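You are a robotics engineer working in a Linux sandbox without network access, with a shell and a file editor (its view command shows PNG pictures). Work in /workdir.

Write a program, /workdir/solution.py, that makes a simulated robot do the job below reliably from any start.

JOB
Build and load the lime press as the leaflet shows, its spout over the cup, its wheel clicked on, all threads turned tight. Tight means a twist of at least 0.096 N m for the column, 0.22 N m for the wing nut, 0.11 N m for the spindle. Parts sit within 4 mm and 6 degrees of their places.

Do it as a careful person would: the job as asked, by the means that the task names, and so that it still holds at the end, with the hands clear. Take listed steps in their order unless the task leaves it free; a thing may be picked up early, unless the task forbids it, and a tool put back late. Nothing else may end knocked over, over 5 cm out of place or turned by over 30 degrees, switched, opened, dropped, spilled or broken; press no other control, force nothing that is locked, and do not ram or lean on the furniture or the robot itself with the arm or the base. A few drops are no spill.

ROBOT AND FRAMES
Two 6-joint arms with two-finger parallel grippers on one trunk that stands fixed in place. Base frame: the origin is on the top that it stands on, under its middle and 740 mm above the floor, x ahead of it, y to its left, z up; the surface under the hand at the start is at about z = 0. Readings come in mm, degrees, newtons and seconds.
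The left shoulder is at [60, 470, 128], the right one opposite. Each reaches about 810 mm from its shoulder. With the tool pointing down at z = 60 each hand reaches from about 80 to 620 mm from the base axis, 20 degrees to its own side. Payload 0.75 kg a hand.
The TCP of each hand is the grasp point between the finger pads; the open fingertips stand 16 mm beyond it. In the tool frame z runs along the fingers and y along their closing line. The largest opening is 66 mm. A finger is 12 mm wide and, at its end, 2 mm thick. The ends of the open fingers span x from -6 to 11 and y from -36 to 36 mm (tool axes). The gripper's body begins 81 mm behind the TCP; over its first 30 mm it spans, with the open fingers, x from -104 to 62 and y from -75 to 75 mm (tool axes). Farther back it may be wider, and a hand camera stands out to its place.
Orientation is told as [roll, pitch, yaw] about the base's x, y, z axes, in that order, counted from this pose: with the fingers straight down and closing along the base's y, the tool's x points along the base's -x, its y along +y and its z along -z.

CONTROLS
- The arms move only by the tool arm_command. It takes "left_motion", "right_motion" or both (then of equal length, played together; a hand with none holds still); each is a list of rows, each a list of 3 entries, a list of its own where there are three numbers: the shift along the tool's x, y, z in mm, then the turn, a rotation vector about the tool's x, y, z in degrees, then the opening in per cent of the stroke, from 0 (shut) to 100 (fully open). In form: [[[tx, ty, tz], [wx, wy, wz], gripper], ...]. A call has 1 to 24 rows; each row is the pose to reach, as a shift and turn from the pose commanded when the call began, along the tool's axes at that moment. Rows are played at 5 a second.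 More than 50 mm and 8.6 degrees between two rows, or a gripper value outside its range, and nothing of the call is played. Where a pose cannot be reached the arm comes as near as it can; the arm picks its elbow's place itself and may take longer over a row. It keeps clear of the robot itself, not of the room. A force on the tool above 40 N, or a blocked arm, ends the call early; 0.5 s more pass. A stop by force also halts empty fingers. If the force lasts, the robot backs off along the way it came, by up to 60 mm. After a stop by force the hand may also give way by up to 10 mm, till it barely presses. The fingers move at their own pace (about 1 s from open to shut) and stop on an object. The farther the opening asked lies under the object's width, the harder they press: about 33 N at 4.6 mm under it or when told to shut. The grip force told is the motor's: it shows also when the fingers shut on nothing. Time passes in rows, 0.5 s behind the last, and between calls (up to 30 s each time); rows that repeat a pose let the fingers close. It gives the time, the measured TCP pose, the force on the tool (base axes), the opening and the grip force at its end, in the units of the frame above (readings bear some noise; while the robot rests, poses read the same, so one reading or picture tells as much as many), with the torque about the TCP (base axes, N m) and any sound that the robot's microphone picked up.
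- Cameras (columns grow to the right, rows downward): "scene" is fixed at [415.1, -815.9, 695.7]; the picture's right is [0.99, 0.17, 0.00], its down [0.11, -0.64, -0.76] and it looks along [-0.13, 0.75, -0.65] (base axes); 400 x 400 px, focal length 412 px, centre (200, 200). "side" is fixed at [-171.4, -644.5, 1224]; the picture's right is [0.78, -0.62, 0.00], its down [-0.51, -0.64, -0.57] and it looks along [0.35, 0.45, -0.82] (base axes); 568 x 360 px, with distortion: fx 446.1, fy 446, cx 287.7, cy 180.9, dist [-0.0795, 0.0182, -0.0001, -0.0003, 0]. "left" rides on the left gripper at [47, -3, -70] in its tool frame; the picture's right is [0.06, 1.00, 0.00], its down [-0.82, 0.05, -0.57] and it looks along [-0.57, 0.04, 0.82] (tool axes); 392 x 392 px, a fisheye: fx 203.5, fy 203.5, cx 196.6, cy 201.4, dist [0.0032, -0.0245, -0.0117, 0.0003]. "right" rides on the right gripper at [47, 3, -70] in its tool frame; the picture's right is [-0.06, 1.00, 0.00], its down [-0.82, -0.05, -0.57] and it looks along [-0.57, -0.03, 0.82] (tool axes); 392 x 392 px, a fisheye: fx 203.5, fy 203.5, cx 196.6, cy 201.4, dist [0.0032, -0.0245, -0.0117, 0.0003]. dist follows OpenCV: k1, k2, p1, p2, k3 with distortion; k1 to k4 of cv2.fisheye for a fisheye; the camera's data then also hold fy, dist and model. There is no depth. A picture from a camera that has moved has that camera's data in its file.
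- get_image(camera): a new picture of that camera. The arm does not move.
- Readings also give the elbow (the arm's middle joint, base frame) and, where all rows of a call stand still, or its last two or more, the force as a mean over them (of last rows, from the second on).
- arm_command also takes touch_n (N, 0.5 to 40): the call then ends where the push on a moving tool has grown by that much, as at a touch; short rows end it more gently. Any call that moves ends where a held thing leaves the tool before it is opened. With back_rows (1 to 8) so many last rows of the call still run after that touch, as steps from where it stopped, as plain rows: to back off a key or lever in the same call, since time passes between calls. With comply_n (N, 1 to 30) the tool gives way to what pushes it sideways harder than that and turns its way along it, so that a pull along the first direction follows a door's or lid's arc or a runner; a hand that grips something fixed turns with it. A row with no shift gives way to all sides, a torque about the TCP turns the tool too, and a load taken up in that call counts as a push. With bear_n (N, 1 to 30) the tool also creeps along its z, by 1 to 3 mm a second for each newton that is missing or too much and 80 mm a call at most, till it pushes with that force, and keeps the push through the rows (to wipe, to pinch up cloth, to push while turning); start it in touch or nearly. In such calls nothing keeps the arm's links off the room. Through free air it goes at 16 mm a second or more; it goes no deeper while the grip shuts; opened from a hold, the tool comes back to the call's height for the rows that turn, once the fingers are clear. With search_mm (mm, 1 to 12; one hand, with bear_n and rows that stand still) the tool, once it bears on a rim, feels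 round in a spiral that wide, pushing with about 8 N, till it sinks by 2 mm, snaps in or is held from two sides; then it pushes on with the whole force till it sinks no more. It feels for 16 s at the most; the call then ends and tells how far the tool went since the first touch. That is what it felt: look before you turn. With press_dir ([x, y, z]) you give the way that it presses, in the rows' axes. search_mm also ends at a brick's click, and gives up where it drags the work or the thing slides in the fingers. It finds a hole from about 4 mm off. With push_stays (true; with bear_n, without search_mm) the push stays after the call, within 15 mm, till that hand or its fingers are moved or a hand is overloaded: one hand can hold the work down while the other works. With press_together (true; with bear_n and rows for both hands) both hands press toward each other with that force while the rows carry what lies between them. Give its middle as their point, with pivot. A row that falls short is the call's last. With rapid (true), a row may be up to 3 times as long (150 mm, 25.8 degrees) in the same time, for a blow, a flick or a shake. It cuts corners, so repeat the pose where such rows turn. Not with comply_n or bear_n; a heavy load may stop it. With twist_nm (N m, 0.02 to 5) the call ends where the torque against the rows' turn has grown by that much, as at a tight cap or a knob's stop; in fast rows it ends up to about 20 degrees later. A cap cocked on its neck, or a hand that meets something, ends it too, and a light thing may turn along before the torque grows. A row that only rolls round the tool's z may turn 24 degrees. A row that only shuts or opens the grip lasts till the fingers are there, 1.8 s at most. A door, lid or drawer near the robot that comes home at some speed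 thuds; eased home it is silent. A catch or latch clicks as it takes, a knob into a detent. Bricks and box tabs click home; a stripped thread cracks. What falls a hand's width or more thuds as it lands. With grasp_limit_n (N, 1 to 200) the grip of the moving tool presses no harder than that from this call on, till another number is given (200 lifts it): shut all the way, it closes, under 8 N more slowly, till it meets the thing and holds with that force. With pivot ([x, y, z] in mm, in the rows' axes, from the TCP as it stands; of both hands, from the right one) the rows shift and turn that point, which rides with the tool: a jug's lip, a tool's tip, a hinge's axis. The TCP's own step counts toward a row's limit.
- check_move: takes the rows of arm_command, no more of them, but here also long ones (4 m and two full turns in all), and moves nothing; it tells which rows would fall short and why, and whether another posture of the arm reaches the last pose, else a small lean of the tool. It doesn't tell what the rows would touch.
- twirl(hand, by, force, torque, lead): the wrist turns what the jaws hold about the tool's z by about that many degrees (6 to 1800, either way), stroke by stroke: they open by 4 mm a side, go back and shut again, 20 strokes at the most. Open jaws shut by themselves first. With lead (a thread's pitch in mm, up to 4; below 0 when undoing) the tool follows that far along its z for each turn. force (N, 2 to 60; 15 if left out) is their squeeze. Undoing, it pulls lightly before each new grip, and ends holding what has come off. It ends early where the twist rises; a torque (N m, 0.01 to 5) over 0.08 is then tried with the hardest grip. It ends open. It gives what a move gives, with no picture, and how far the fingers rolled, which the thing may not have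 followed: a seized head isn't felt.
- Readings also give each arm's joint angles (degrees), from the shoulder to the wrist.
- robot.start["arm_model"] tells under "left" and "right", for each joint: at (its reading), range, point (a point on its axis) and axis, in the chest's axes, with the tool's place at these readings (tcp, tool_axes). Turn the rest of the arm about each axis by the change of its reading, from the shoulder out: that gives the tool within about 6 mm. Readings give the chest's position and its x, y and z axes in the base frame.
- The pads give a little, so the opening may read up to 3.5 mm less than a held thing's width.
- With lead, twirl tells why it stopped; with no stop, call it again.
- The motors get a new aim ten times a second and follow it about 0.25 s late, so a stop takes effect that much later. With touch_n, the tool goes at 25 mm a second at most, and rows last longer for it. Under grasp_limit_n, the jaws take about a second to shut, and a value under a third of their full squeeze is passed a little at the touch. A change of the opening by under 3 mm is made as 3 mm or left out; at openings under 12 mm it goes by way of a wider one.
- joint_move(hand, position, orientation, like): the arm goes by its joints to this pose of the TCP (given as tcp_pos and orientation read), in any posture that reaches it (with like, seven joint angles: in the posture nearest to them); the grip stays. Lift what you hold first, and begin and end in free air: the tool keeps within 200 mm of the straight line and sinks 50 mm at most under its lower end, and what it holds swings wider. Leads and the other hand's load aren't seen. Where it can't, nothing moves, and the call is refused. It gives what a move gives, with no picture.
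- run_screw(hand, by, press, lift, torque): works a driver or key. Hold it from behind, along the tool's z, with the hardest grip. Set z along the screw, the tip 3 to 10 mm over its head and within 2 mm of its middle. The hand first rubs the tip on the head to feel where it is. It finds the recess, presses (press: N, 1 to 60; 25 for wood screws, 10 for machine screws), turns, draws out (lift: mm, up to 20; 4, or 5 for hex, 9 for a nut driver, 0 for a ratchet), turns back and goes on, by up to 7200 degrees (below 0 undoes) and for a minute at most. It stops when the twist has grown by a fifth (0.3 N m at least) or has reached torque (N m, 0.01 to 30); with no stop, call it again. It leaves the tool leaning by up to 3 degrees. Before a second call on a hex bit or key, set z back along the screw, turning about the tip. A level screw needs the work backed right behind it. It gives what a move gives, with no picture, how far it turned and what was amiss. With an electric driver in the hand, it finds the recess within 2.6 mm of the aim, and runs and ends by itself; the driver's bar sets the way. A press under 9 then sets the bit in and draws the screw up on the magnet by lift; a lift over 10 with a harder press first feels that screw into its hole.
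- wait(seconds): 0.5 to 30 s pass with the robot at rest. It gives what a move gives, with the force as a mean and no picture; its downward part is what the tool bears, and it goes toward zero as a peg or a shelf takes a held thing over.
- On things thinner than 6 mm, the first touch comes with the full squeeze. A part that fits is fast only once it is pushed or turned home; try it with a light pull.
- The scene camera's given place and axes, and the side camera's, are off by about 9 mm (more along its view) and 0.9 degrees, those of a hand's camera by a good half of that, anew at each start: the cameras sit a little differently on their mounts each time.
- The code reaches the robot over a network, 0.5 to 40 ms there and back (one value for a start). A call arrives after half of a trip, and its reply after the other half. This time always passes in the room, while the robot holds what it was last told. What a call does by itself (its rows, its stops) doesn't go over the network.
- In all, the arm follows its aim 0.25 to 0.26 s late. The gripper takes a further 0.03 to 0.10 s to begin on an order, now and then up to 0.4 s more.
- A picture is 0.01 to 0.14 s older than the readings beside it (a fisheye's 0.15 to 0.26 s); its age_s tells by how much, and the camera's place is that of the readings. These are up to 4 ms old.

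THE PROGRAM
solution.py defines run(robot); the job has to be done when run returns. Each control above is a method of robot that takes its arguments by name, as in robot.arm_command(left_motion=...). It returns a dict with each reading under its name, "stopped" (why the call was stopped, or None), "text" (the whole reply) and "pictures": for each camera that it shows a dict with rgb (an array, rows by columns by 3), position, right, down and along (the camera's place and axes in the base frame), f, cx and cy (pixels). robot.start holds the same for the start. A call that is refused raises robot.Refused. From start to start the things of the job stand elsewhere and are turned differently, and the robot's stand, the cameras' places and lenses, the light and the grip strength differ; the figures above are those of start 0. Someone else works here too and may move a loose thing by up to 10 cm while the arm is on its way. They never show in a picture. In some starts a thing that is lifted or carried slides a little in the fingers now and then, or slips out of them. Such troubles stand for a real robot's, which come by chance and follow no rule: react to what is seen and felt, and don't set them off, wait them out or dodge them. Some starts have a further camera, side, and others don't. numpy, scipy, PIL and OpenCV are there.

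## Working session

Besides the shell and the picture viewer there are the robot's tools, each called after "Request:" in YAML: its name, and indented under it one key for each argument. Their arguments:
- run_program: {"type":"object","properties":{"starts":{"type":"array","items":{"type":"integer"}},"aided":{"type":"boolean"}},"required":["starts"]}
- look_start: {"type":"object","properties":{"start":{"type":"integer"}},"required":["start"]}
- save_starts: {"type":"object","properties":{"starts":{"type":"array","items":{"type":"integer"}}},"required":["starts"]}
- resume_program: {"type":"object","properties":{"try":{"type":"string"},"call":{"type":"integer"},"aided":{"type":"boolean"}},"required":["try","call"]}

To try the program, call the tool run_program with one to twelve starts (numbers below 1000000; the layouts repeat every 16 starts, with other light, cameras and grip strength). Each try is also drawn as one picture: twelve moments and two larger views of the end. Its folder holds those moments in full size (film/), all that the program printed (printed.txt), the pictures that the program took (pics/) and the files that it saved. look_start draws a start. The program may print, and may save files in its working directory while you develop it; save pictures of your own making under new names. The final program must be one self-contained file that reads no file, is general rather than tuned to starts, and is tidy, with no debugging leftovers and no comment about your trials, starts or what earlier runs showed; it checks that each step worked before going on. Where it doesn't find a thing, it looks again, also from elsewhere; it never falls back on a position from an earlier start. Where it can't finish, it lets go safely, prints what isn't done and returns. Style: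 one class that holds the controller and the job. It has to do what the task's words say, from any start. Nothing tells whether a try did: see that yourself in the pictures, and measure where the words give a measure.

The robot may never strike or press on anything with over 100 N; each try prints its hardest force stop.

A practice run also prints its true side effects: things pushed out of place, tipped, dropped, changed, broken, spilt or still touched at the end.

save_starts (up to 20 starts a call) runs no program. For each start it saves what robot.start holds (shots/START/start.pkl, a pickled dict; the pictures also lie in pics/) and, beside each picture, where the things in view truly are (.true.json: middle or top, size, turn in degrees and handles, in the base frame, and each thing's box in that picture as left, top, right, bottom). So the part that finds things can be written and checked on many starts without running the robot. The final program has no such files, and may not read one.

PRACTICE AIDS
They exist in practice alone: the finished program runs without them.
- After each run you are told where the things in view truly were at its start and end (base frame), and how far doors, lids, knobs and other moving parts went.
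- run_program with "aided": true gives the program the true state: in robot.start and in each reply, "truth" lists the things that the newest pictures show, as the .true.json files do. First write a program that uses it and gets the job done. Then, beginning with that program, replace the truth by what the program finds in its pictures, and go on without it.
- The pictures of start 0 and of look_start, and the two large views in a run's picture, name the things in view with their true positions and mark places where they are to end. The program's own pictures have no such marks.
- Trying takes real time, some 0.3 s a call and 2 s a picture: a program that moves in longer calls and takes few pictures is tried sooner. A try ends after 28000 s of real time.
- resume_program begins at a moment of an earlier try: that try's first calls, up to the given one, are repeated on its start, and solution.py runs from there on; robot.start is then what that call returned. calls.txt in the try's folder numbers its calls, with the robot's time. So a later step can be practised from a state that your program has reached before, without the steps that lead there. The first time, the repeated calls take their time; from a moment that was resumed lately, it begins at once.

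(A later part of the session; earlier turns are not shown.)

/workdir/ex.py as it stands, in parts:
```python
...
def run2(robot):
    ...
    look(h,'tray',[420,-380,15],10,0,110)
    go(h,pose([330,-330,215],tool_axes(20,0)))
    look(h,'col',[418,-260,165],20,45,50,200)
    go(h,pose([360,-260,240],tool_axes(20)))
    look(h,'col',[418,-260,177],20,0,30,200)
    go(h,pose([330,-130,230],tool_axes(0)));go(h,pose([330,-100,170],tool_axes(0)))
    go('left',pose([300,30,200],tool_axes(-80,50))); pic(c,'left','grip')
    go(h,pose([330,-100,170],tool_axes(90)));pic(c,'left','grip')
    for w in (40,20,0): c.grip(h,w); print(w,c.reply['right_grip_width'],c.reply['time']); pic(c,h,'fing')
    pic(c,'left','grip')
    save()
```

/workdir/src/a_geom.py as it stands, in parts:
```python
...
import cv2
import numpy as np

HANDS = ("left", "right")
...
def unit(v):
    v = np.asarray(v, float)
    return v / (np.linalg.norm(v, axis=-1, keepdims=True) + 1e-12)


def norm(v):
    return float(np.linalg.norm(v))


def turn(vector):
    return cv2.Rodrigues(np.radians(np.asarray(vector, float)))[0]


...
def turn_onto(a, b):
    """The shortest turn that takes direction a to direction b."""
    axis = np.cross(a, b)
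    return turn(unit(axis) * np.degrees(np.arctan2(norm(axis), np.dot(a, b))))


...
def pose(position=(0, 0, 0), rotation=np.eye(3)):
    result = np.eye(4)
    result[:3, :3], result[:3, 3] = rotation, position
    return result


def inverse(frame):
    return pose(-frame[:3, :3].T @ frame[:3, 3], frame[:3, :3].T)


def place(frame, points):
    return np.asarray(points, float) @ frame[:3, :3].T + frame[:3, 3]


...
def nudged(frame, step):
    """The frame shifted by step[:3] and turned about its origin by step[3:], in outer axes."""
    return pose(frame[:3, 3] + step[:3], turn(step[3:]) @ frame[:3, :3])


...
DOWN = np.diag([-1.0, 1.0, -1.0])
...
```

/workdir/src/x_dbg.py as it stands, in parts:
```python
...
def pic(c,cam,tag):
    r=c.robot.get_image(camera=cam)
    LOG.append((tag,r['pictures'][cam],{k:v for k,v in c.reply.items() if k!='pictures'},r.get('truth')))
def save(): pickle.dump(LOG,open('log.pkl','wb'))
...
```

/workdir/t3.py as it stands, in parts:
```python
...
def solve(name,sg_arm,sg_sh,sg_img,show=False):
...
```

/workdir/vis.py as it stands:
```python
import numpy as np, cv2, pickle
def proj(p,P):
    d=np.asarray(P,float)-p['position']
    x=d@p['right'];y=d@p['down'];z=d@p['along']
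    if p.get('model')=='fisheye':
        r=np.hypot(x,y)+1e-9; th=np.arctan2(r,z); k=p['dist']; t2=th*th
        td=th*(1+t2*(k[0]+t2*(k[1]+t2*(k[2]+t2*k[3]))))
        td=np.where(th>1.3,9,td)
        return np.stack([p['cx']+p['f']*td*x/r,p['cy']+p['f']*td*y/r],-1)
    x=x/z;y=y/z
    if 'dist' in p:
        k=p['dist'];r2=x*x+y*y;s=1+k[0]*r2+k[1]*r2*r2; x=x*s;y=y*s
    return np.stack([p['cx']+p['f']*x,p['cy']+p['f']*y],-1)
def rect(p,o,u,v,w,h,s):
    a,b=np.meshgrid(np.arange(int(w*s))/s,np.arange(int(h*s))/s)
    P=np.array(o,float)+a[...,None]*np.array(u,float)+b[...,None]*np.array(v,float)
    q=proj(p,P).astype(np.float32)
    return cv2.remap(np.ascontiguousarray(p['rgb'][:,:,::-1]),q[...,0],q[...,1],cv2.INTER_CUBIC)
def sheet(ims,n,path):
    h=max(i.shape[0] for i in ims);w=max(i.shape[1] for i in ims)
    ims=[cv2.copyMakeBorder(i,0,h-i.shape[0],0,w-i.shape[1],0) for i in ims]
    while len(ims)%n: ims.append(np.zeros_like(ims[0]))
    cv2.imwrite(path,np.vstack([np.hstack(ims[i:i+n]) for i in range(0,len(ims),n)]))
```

View /workdir/v/a.png

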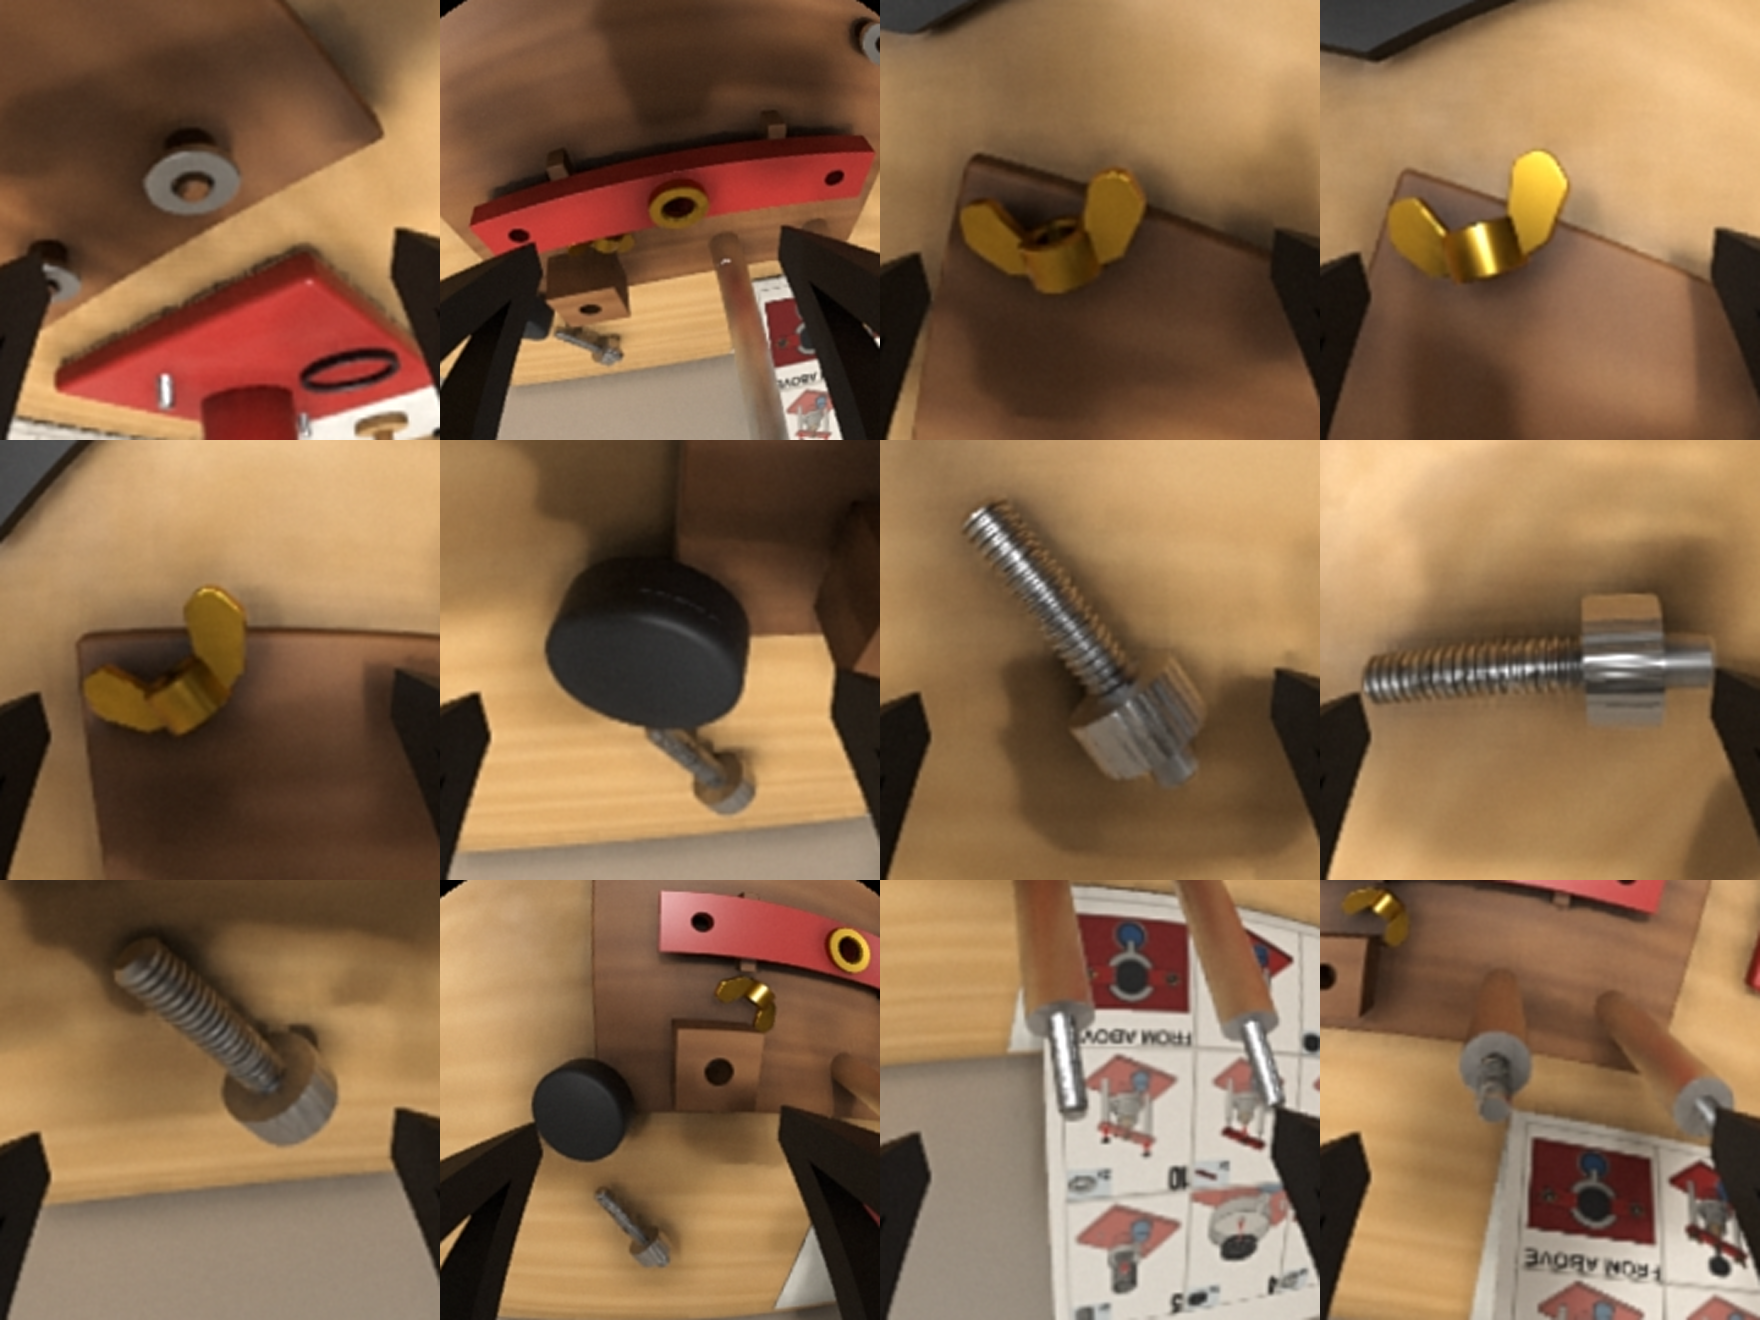

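View /workdir/v/b.png

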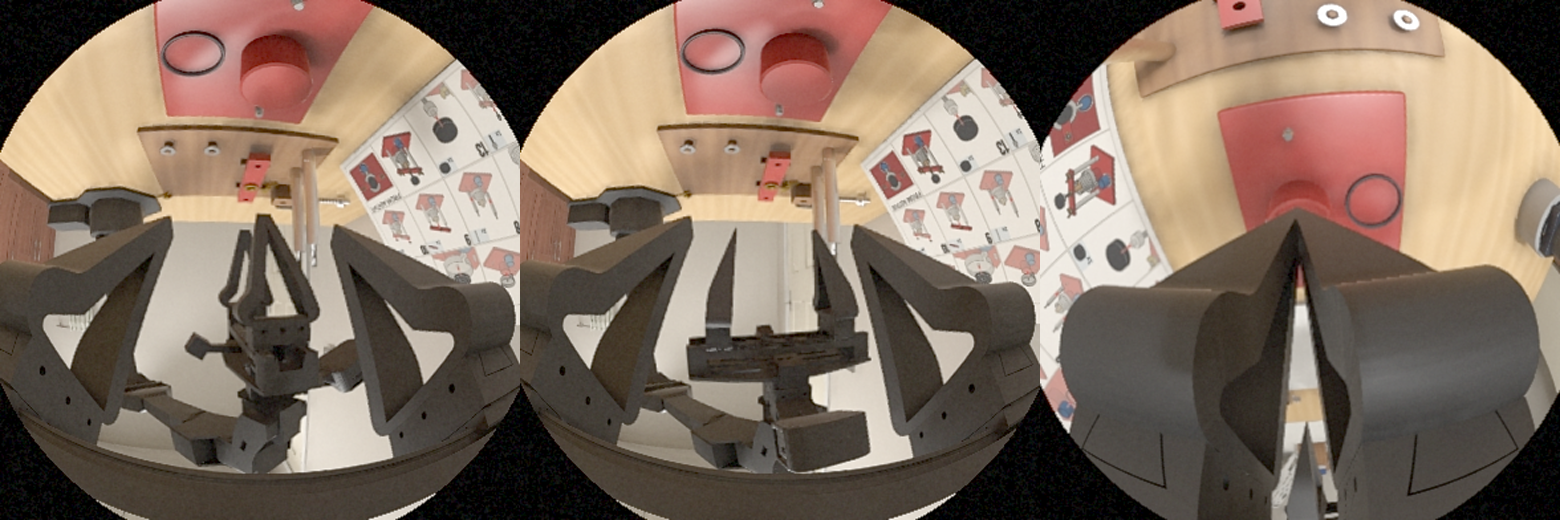

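```bash
cd /workdir
python3 - <<'E'
from vis import *
L=pickle.load(open('runs/007_start0/log.pkl','rb'))
ims=[]
for i in (3,21):
    a=(255*(L[i][1]['rgb'][150:392,0:260,::-1]/255.)**.5).astype(np.uint8); a=cv2.resize(a,None,fx=3.4,fy=3.4,interpolation=cv2.INTER_CUBIC)
    for x in range(0,260,20): cv2.putText(a,str(x),(int((x+.5)*3.4),12),0,.4,(255,0,0)); a[::6,int((x+.5)*3.4)]=(255,0,0)
    for y in range(160,392,20): cv2.putText(a,str(y),(0,int((y-149.5)*3.4)),0,.4,(0,0,255)); a[int((y-149.5)*3.4),::6]=(0,0,255)
    ims.append(a)
sheet(ims,2,'v/a.png')
E
```

```text
(no output)
```

View /workdir/v/a.png

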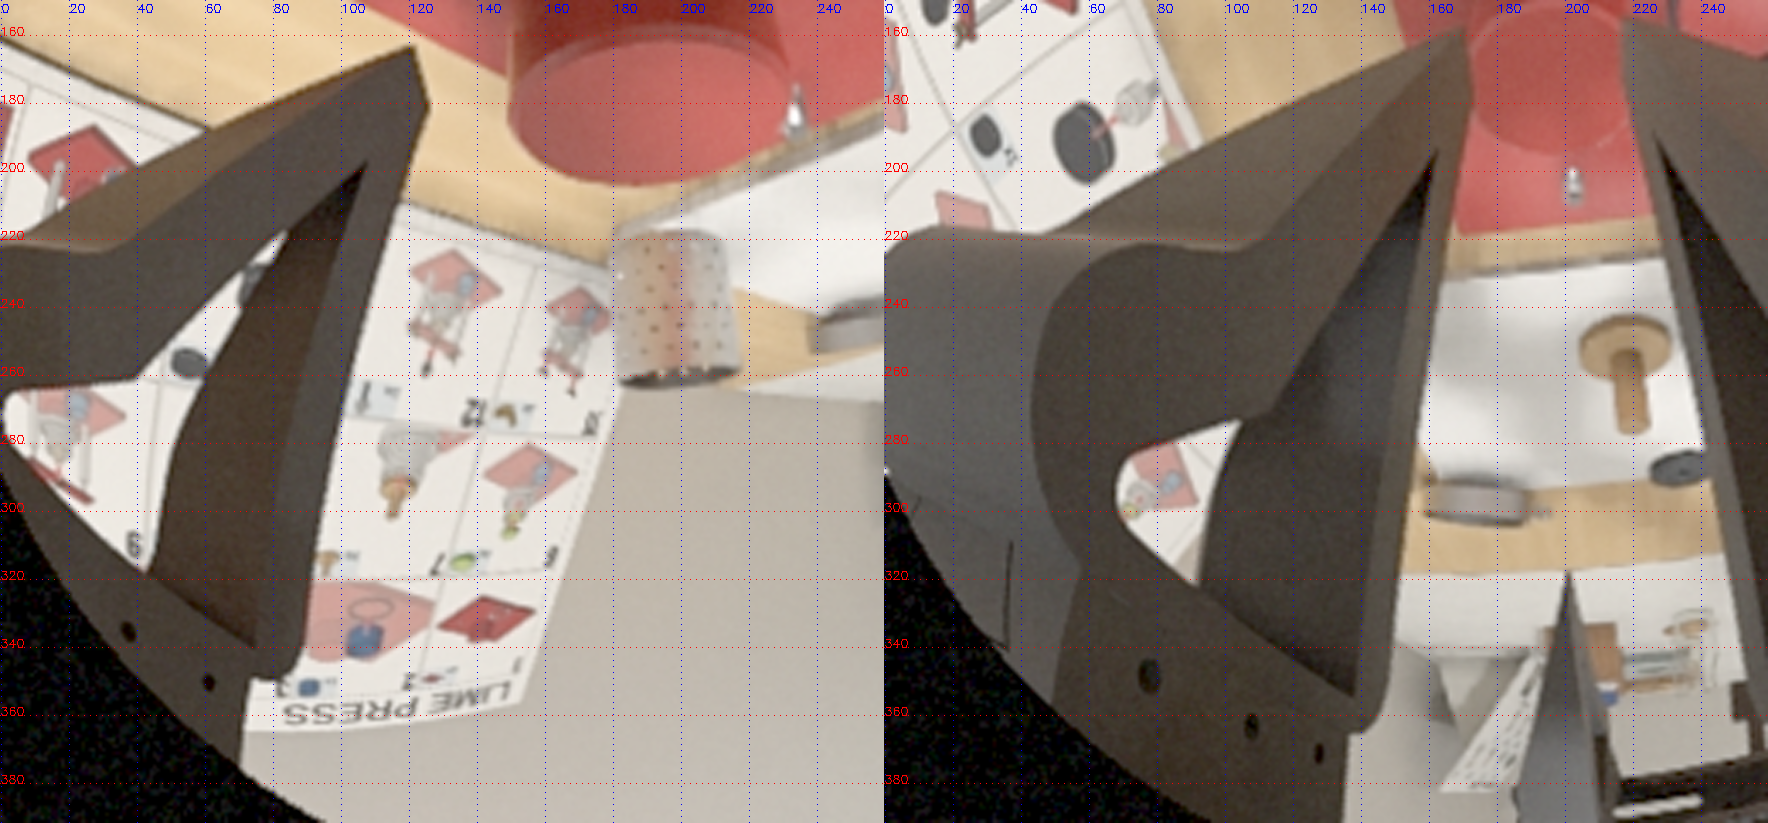

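```bash
cd /workdir; sed -i 's/^import numpy as np$/import numpy as np\nfrom scipy.spatial import ConvexHull/' src/a_geom.py
cat > src/b_vision.py <<'E'


# ---------------------------------------------------------------- solids and their outlines

def circle(radius, z, centre=(0, 0), count=40):
    a = np.linspace(0, 2 * np.pi, count, endpoint=False)
    return np.c_[centre[0] + radius * np.cos(a), centre[1] + radius * np.sin(a), np.full(count, float(z))]


def solid(*corners):
    corners = np.vstack(corners).astype(float)
    faces = np.unique(np.round(ConvexHull(corners).equations, 5), axis=0)
    return Data(corners=corners, centre=corners.mean(0), faces=faces)


def cylinder(radius, low, high, centre=(0, 0)):
    count = 40 if radius > 12 else 24
    radius *= 1 + 3.3 / count ** 2
    return solid(circle(radius, low, centre, count), circle(radius, high, centre, count))


def box(xs, ys, zs):
    return solid(list(itertools.product(xs, ys, zs)))


def hull(corners, eye):
    """Those corners that make the outline of a convex solid, in order."""
    rays = unit(corners - eye)
    mean = unit(rays.mean(0))
    for _ in range(20):
        worst = np.argmin(rays @ mean)
        if rays[worst] @ mean > 0.05:
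            break
        mean = unit(mean + 0.2 * rays[worst])
    local = rays @ turn_onto(Z, mean + 1e-6 * X)
    flat = local[:, :2] / np.maximum(local[:, 2:], 0.01)
    return corners[cv2.convexHull(flat.astype(np.float32), returnPoints=False).ravel()]


def line_edges(chain, inside, eye, closed=True, spacing=0.011):
    """Samples along a chain of points, each as (point, point further on, point on the inner side)."""
    chain = np.vstack([chain, chain[:1]]) if closed else np.asarray(chain, float)
    run = np.r_[0, np.cumsum(np.linalg.norm(np.diff(unit(chain - eye), axis=0), axis=1) + 1e-9)]
    count = max(3, int(run[-1] / spacing))
    at = (np.arange(count) + 0.5) * run[-1] / count
    piece = np.searchsorted(run, at) - 1
    along = chain[piece + 1] - chain[piece]
    points = chain[piece] + along * ((at - run[piece]) / (run[piece + 1] - run[piece]))[:, None]
    return np.stack([points, points + 0.3 * unit(along), points + 0.3 * unit(inside - points)], 1)


def hidden(points, eye, body):
    """Whether the solid lies between the eye and each point."""
    start = body.faces[:, :3] @ eye + body.faces[:, 3] + 0.15
    slope = (points - eye) @ body.faces[:, :3].T
    cross = -start / np.where(np.abs(slope) < 1e-9, 1e-9, slope)
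    enter = np.where(slope < 0, cross, 0).max(1)
    leave = np.where(slope >= 0, cross, 1).min(1)
    return enter < leave


def outline(shape, eye, spacing=0.011):
    """The visible edges of a shape: the outlines of its solids and its rims that face the eye."""
    pieces = []
    for body in shape.solids:
        edges = line_edges(hull(body.corners, eye), body.centre, eye, spacing=spacing)
        for other in shape.solids:
            if other is not body:
                edges = edges[~hidden(edges[:, 0], eye, other)]
        pieces.append(edges)
    for rim, facing in shape.rims:
        if facing * (eye[2] - rim[0, 2]) > 0.15 * norm(eye - rim.mean(0)):
            edges = line_edges(rim, rim.mean(0), eye, spacing=spacing)
            for body in shape.solids:
                edges = edges[~hidden(edges[:, 0] + Z * facing * 0.1, eye, body)]
            pieces.append(edges)
    return np.vstack(pieces)


# ---------------------------------------------------------------- pictures

def to_pixels(lens, points):
    """Pixels of points given in the axes of a fisheye camera."""
    off_axis = np.hypot(points[..., 0], points[..., 1]) + 1e-9
    theta = np.minimum(np.arctan2(off_axis, points[..., 2]), 1.35)
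    k, t = lens.dist, theta * theta
    scale = lens.f * theta * (1 + t * (k[0] + t * (k[1] + t * (k[2] + t * k[3])))) / off_axis
    return points[..., :2] * scale[..., None] + lens.centre


def pixel_rays(lens, pixels):
    flat = (np.asarray(pixels, float) - lens.centre) / lens.f
    radius = np.linalg.norm(flat, axis=-1, keepdims=True) + 1e-9
    k, grid = lens.dist, np.linspace(0, 1.35, 200)
    t = grid * grid
    theta = np.interp(radius, grid * (1 + t * (k[0] + t * (k[1] + t * (k[2] + t * k[3])))), grid)
    return np.concatenate([flat / radius * np.sin(theta), np.cos(theta)], -1)


def project(view, points):
    return to_pixels(view.lens, (points - view.camera[:3, 3]) @ view.camera[:3, :3])


def sample(image, pixels, outside=0):
    flat = np.ascontiguousarray(pixels.reshape(-1, 2), np.float32)
    padded = np.zeros((-(-len(flat) // 1024) * 1024 or 1024, 2), np.float32)
    padded[:len(flat)] = flat
    values = cv2.remap(image, padded.reshape(-1, 1024, 2), None, cv2.INTER_LINEAR, borderValue=outside)
    return values.reshape(-1, *image.shape[2:])[:len(flat)].reshape(*pixels.shape[:-1], *image.shape[2:])


def paint(mask, lens, seen_at, solids):
    """Marks where solids appear, given their frame in the camera's axes."""
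    for body in solids:
        corners = place(seen_at, body.corners)
        if corners[:, 2].max() > 5:
            rim = line_edges(hull(corners, np.zeros(3)), corners.mean(0), np.zeros(3), spacing=0.03)[:, 0]
            cv2.fillPoly(mask, [np.round(to_pixels(lens, rim) * 8).astype(np.int32)], 1, shift=3)
    return mask


def grown(mask, pixels):
    return cv2.dilate(mask, cv2.getStructuringElement(cv2.MORPH_ELLIPSE, (2 * pixels + 1,) * 2))


def edge_hits(lens, image, blocked, edges, reach):
    """Looks across each edge sample for the picture's edge: place, outward normal and weight.

    In an image of one channel only a fall from the inside outward counts.
    """
    pixels = to_pixels(lens, edges)
    at, along = pixels[:, 0], unit(pixels[:, 1] - pixels[:, 0])
    normal = along[:, ::-1] * [1, -1]
    normal *= np.where(((pixels[:, 2] - at) * normal).sum(1) > 0, -1, 1)[:, None]
    steps = np.arange(-np.ceil(2 * reach) - 2, np.ceil(2 * reach) + 2.1) / 2
    line = at[:, None] + steps[:, None] * normal[:, None]
    profile = sum(sample(image, line + side * along[:, None]) for side in (-1, 0, 1)) / 3
    fall = profile[:, :-2] - profile[:, 2:]
    fall = np.linalg.norm(fall, axis=2) if fall.ndim == 3 else fall
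    steps, rows = steps[1:-1], np.arange(len(at))
    peak = (fall[:, 1:-1] >= fall[:, :-2]) & (fall[:, 1:-1] >= fall[:, 2:])
    best = np.argmax(fall[:, 1:-1] * peak * np.exp(-0.7 * (steps[1:-1] / reach) ** 2), 1) + 1
    left, top, right = fall[rows, best - 1], fall[rows, best], fall[rows, best + 1]
    offset = steps[best] + 0.25 * np.clip((right - left) / (2 * top - left - right + 1e-6), -2, 2)
    found = at + normal * offset[:, None]
    seen = (sample(blocked, at, 1) == 0)
    weight = np.clip(top - 0.3, 0, 1) * peak[rows, best - 1] * seen * (sample(blocked, found, 1) == 0)
    return found, normal, weight, seen


def fit(sights, frames_of, information, reaches, start=None):
    """Finds the parameters that lay model edges on picture edges, under a prior around zero.

    Each sight has lens, image, blocked and edges(eye); frames_of(x) gives the model's frame in
    the camera's axes for each of them.
    """
    x = np.zeros(len(information)) if start is None else start.copy()
    posterior, support, count = information, 0.0, 0
    for reach in reaches:
        frames = frames_of(x)
        shifted = [frames_of(x + 0.01 * axis) for axis in np.eye(len(x))]
        slopes, gaps, weights, seen = [], [], [], []
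        for index, (sight, frame) in enumerate(zip(sights, frames)):
            edges = sight.edges(inverse(frame)[:3, 3])
            found, normal, weight, shown = edge_hits(sight.lens, sight.image, sight.blocked, place(frame, edges), reach)
            points = np.array([place(each[index], edges[:, 0]) for each in [frames] + shifted])
            gap = ((to_pixels(sight.lens, points) - found) * normal).sum(2)
            slopes.append((gap[1:] - gap[0]).T * 100)
            gaps.append(gap[0]), weights.append(weight), seen.append(shown)
        slope, gap, weight, seen = np.vstack(slopes), np.hstack(gaps), np.hstack(weights), np.hstack(seen)
        step, noise = np.zeros(len(x)), max(0.9, reach / 2.5)
        for scale in np.geomspace(reach, max(0.45, reach / 6), 6):
            trust = weight / (1 + ((gap + slope @ step) / scale) ** 2) ** 1.5 / noise ** 2
            posterior = information + slope.T @ (slope * trust[:, None])
            step = -np.linalg.solve(posterior, slope.T @ (gap * trust) + information @ x)
        x = x + step
        count = int(seen.sum())
        support = float((np.minimum(2 * weight, 1) * (np.abs(gap + slope @ step) < 0.8)).sum() / max(count, 1))
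    return Data(x=x, information=posterior, support=support, count=count)
E
cat > dev.py <<'E'
import pickle,glob,sys,time
for f in sorted(glob.glob('/workdir/src/[a-l]_*.py')): exec(compile(open(f).read(),f,'exec'))
from vis import sheet
np.set_printoptions(precision=2,suppress=True,linewidth=200)
SH={'left':np.array([60.,470,128]),'right':np.array([60.,-470,128])}
def rd(d,h):
    r,p,y=d[h+'_orientation']; return pose(d[h+'_tcp_pos'],turn(Z*y)@turn(Y*p)@turn(X*r)@DOWN)
def lens_of(p): return Data(f=p['f'],centre=np.array([p['cx'],p['cy']]),dist=p['dist'])
def cam_of(p):
    u,_,v=np.linalg.svd(np.array([p['right'],p['down'],p['along']]).T); return pose(p['position'],u@v)
def hand_of(p,d): return min(HANDS,key=lambda h:norm(p['position']-np.array(d[h+'_tcp_pos'])))
def draw(rgb,pts,c=None,half=60,k=4,gamma=.8):
    c=np.round(np.median(pts[0],0) if c is None else c).astype(int); c=np.clip(c,half,392-half)
    a=(255*(rgb[c[1]-half:c[1]+half,c[0]-half:c[0]+half,::-1]/255.)**gamma).astype(np.uint8); a=cv2.resize(a,None,fx=k,fy=k,interpolation=cv2.INTER_CUBIC)
    for P,col in zip(pts,[(0,255,0),(255,0,255),(255,255,0),(0,0,255)]):
        for u in (P-c+half+.5)*k:
            if np.all(np.isfinite(u)) and np.abs(u).max()<1e4: cv2.circle(a,(int(u[0]*8-4),int(u[1]*8-4)),7,col,-1,cv2.LINE_AA,3)
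    return a
E
cat > t4.py <<'E'
from dev import *
V=[]
for s in range(16):
    d=pickle.load(open(f'shots/{s}/start.pkl','rb'))
    for h in HANDS: V.append((2*s+HANDS.index(h),d['pictures'][h],d,h))
L=pickle.load(open('runs/007_start0/log.pkl','rb'))
for i in (3,20,21): V.append((1,L[i][1],L[i][2],'right'))
# hand triangulation of the corners
def tri(px):
    A=[];b=[]
    for i,u in px:
        p,d=L[i][1:3]; M=inverse(rd(d,'right'))@cam_of(p); r=M[:3,:3]@pixel_rays(lens_of(p),u); o=M[:3,3]+Y*d['right_grip_width']/2
        Q=np.eye(3)-np.outer(r,r); A.append(Q); b.append(Q@o)
    return np.linalg.lstsq(np.vstack(A),np.hstack(b),rcond=None)[0]
for px in ([(3,(121,163)),(21,(169.5,158))],[(3,(125.5,181)),(21,(173,178))],[(3,(85,347)),(21,(145,362))],[(3,(8,221)),(21,(47,218))],[(3,(106,199)),(21,(162,194))]): print(tri(px))
G=np.array([[32,18,-44],[5,1.5,16],[-5,0,16],[-22,0,-48.]])
def edges(G,w,eye):
    E=[]
    for sg in(-1,1):
        C=(G+Y*w/2)*[1,sg,1]; ins=np.array([4,sg*(w/2+3),-8])
        for a,b,lo,hi in((0,1,.25,.95),(1,2,.15,.85),(2,3,.04,.7)):
            t=np.linspace(lo,hi,8 if a==1 else 30)[:,None]; P=C[a]+t*(C[b]-C[a]); E.append(np.stack([P,P+.3*unit(C[b]-C[a]),P+.3*unit(ins-P)],1))
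    return np.vstack(E)
Xs=np.zeros((32,6)); sig=np.array([4,4,4,.5,.5,.5])
for it,re in enumerate([(30,20,12,6,3),(20,8,4,3),(6,3,2),(3,2),(3,2),(3,2)]):
    A=[];B=[];sup=[]
    for k in range(32):
        vs=[v for v in V if v[0]==k]; Ms=[inverse(rd(d,h))@cam_of(p) for _,p,d,h in vs]
        S=[Data(lens=lens_of(p),image=-6*np.log(cv2.GaussianBlur(p['rgb'].astype(np.float32).max(2),(0,0),.7)+40),blocked=np.zeros((392,392),np.uint8),edges=(lambda eye,w=d[h+'_grip_width']:edges(G,w,eye))) for _,p,d,h in vs]
        fr=lambda x:[inverse(nudged(M,x)) for M in Ms]
        r=fit(S,fr,np.diag(1/sig**2),re,Xs[k]); Xs[k]=r.x; sup.append(r.support)
        H=[edge_hits(s.lens,s.image,s.blocked,place(f,s.edges(0)),re[-1]) for s,f in zip(S,fr(r.x))]
        def f(x,G): return np.r_[np.hstack([((to_pixels(s.lens,place(F,edges(G,v[2][v[3]+'_grip_width'],0)[:,0]))-h[0])*h[1]).sum(1)*h[2] for s,F,h,v in zip(S,fr(x),H,vs)]),x/sig]
        r0=f(r.x,G); w=1/np.sqrt(1+(r0/(.5 if it>1 else 2))**2); w[-6:]=1
        Jx=np.array([f(r.x+e*.01,G)-r0 for e in np.eye(6)]).T*100*w[:,None]; Jg=np.array([f(r.x,G+e.reshape(4,3)*.01)-r0 for e in np.eye(12)]).T*100*w[:,None]
        Q=np.linalg.qr(Jx)[0]; A.append(Jg-Q@(Q.T@Jg)); B.append(r0*w-Q@(Q.T@(r0*w)))
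    pr=np.ones((4,3))*.3; pr[:,2]=100; pr[2,1]=100
    G=G-np.linalg.lstsq(np.vstack(A+[np.diag(pr.ravel())]),np.r_[np.hstack(B),np.zeros(12)],rcond=None)[0].reshape(4,3)
    print(G.ravel(),np.mean(sup).round(2),np.min(sup).round(2),Xs.mean(0),Xs.std(0))
print(Xs[[0,1,6,7,14,15]])
E
python3 t4.py
```

```text
[13.22 -0.75 11.88]
[ 4.24 -0.09 10.26]
[-20.24  -7.09 -60.23]
[ 20.32 -28.75 -37.33]
[ 7.62 -1.84 -8.81]
[ 30.54   8.95 -44.     5.62   8.41  16.     0.03   0.    16.   -22.51   5.5  -48.  ] 0.21 0.17 [-5.03  0.27  9.15  0.03  0.24 -0.03] [4.02 2.76 3.69 0.13 0.07 0.09]
[ 26.11  12.57 -44.     6.64   6.25  16.    -0.35   0.    16.   -22.62   5.82 -48.  ] 0.51 0.43 [ 0.53  0.2   1.49 -0.07  0.01  0.01] [4.17 2.89 5.17 0.19 0.26 0.12]
[ 23.65  17.34 -44.     7.89   2.93  16.    -0.36   0.    16.   -22.53   5.72 -48.  ] 0.79 0.55 [ 0.81  0.27 -0.05 -0.09 -0.63  0.08] [4.07 2.92 5.53 0.22 0.39 0.22]
[ 22.11  22.7  -44.     8.98   0.46  16.    -0.51   0.    16.   -22.83   5.86 -48.  ] 0.88 0.69 [ 0.23  0.31 -0.88 -0.08 -0.19  0.1 ] [3.8  2.88 5.64 0.26 0.43 0.24]
[ 21.58  24.83 -44.     9.2    0.16  16.    -0.59   0.    16.   -23.12   5.98 -48.  ] 0.96 0.79 [ 0.04  0.29 -0.27 -0.08 -0.    0.1 ] [3.94 2.9  5.6  0.3  0.31 0.23]
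[ 21.37  25.59 -44.     9.24   0.08  16.    -0.62   0.    16.   -23.28   6.04 -48.  ] 0.96 0.79 [ 0.03  0.29  0.12 -0.08 -0.    0.09] [4.   2.9  5.58 0.31 0.27 0.23]
[[  5.73   3.18 -10.5   -0.35   0.39  -0.08]
 [ -4.59   0.26   4.58  -0.26  -0.17   0.52]
 [ -0.91   3.71   1.35  -0.52  -0.08   0.15]
 [  2.    -5.75   1.42   0.44  -0.1    0.07]
 [ -0.82   5.86   4.74  -0.05  -0.49  -0.34]
 [  4.62  -6.54  -9.18  -0.07  -0.43   0.05]]
```

```bash
cd /workdir; ls -la . src runs
```

```text
.:
total 43752
drwxr-xr-x  8 agent agent     4096 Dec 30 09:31 .
drwxr-xr-x 22 root  root      4096 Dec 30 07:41 ..
-rw-r--r--  1 agent agent 44708055 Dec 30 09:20 cal1.pkl
-rw-r--r--  1 agent agent     1231 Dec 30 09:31 dev.py
-rw-r--r--  1 agent agent     2034 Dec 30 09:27 ex.py
-rw-r--r--  1 agent agent     1451 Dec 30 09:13 exlib.py
-rw-r--r--  1 agent agent     3254 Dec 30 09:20 fit0.py
-rw-r--r--  1 agent agent     1564 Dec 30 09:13 kin.py
drwxr-xr-x  2 agent agent     4096 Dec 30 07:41 pics
drwxr-xr-x 10 agent agent     4096 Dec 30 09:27 runs
drwxr-xr-x 18 agent agent     4096 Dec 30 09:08 shots
-rw-r--r--  1 agent agent    11092 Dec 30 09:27 solution.py
drwxr-xr-x  2 agent agent     4096 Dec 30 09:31 src
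drwxr-xr-x  3 agent agent     4096 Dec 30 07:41 start0
-rw-r--r--  1 agent agent     1534 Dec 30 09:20 t1.py
-rw-r--r--  1 agent agent     2373 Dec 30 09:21 t2.py
-rw-r--r--  1 agent agent     2595 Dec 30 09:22 t3.py
-rw-r--r--  1 agent agent     2724 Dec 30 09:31 t4.py
drwxr-xr-x  2 agent agent     4096 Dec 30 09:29 v
-rw-r--r--  1 agent agent     1181 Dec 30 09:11 vis.py

runs:
total 40
drwxr-xr-x 10 agent agent 4096 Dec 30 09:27 .
drwxr-xr-x  8 agent agent 4096 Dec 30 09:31 ..
drwxr-xr-x  4 agent agent 4096 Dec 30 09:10 002_start0
drwxr-xr-x  4 agent agent 4096 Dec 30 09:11 003_start0
drwxr-xr-x  4 agent agent 4096 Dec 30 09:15 004_start0
drwxr-xr-x  4 agent agent 4096 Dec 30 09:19 005_start0
drwxr-xr-x  4 agent agent 4096 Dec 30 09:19 005_start3
drwxr-xr-x  4 agent agent 4096 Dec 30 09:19 005_start7
drwxr-xr-x  4 agent agent 4096 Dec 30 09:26 006_start0
drwxr-xr-x  4 agent agent 4096 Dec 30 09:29 007_start0

src:
total 36
drwxr-xr-x 2 agent agent 4096 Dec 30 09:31 .
drwxr-xr-x 8 agent agent 4096 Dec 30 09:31 ..
-rw-r--r-- 1 agent agent 4705 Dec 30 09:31 a_geom.py
-rw-r--r-- 1 agent agent 8564 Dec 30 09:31 b_vision.py
-rw-r--r-- 1 agent agent 3937 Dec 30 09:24 m_motion.py
-rw-r--r-- 1 agent agent  453 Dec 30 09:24 x_dbg.py
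```

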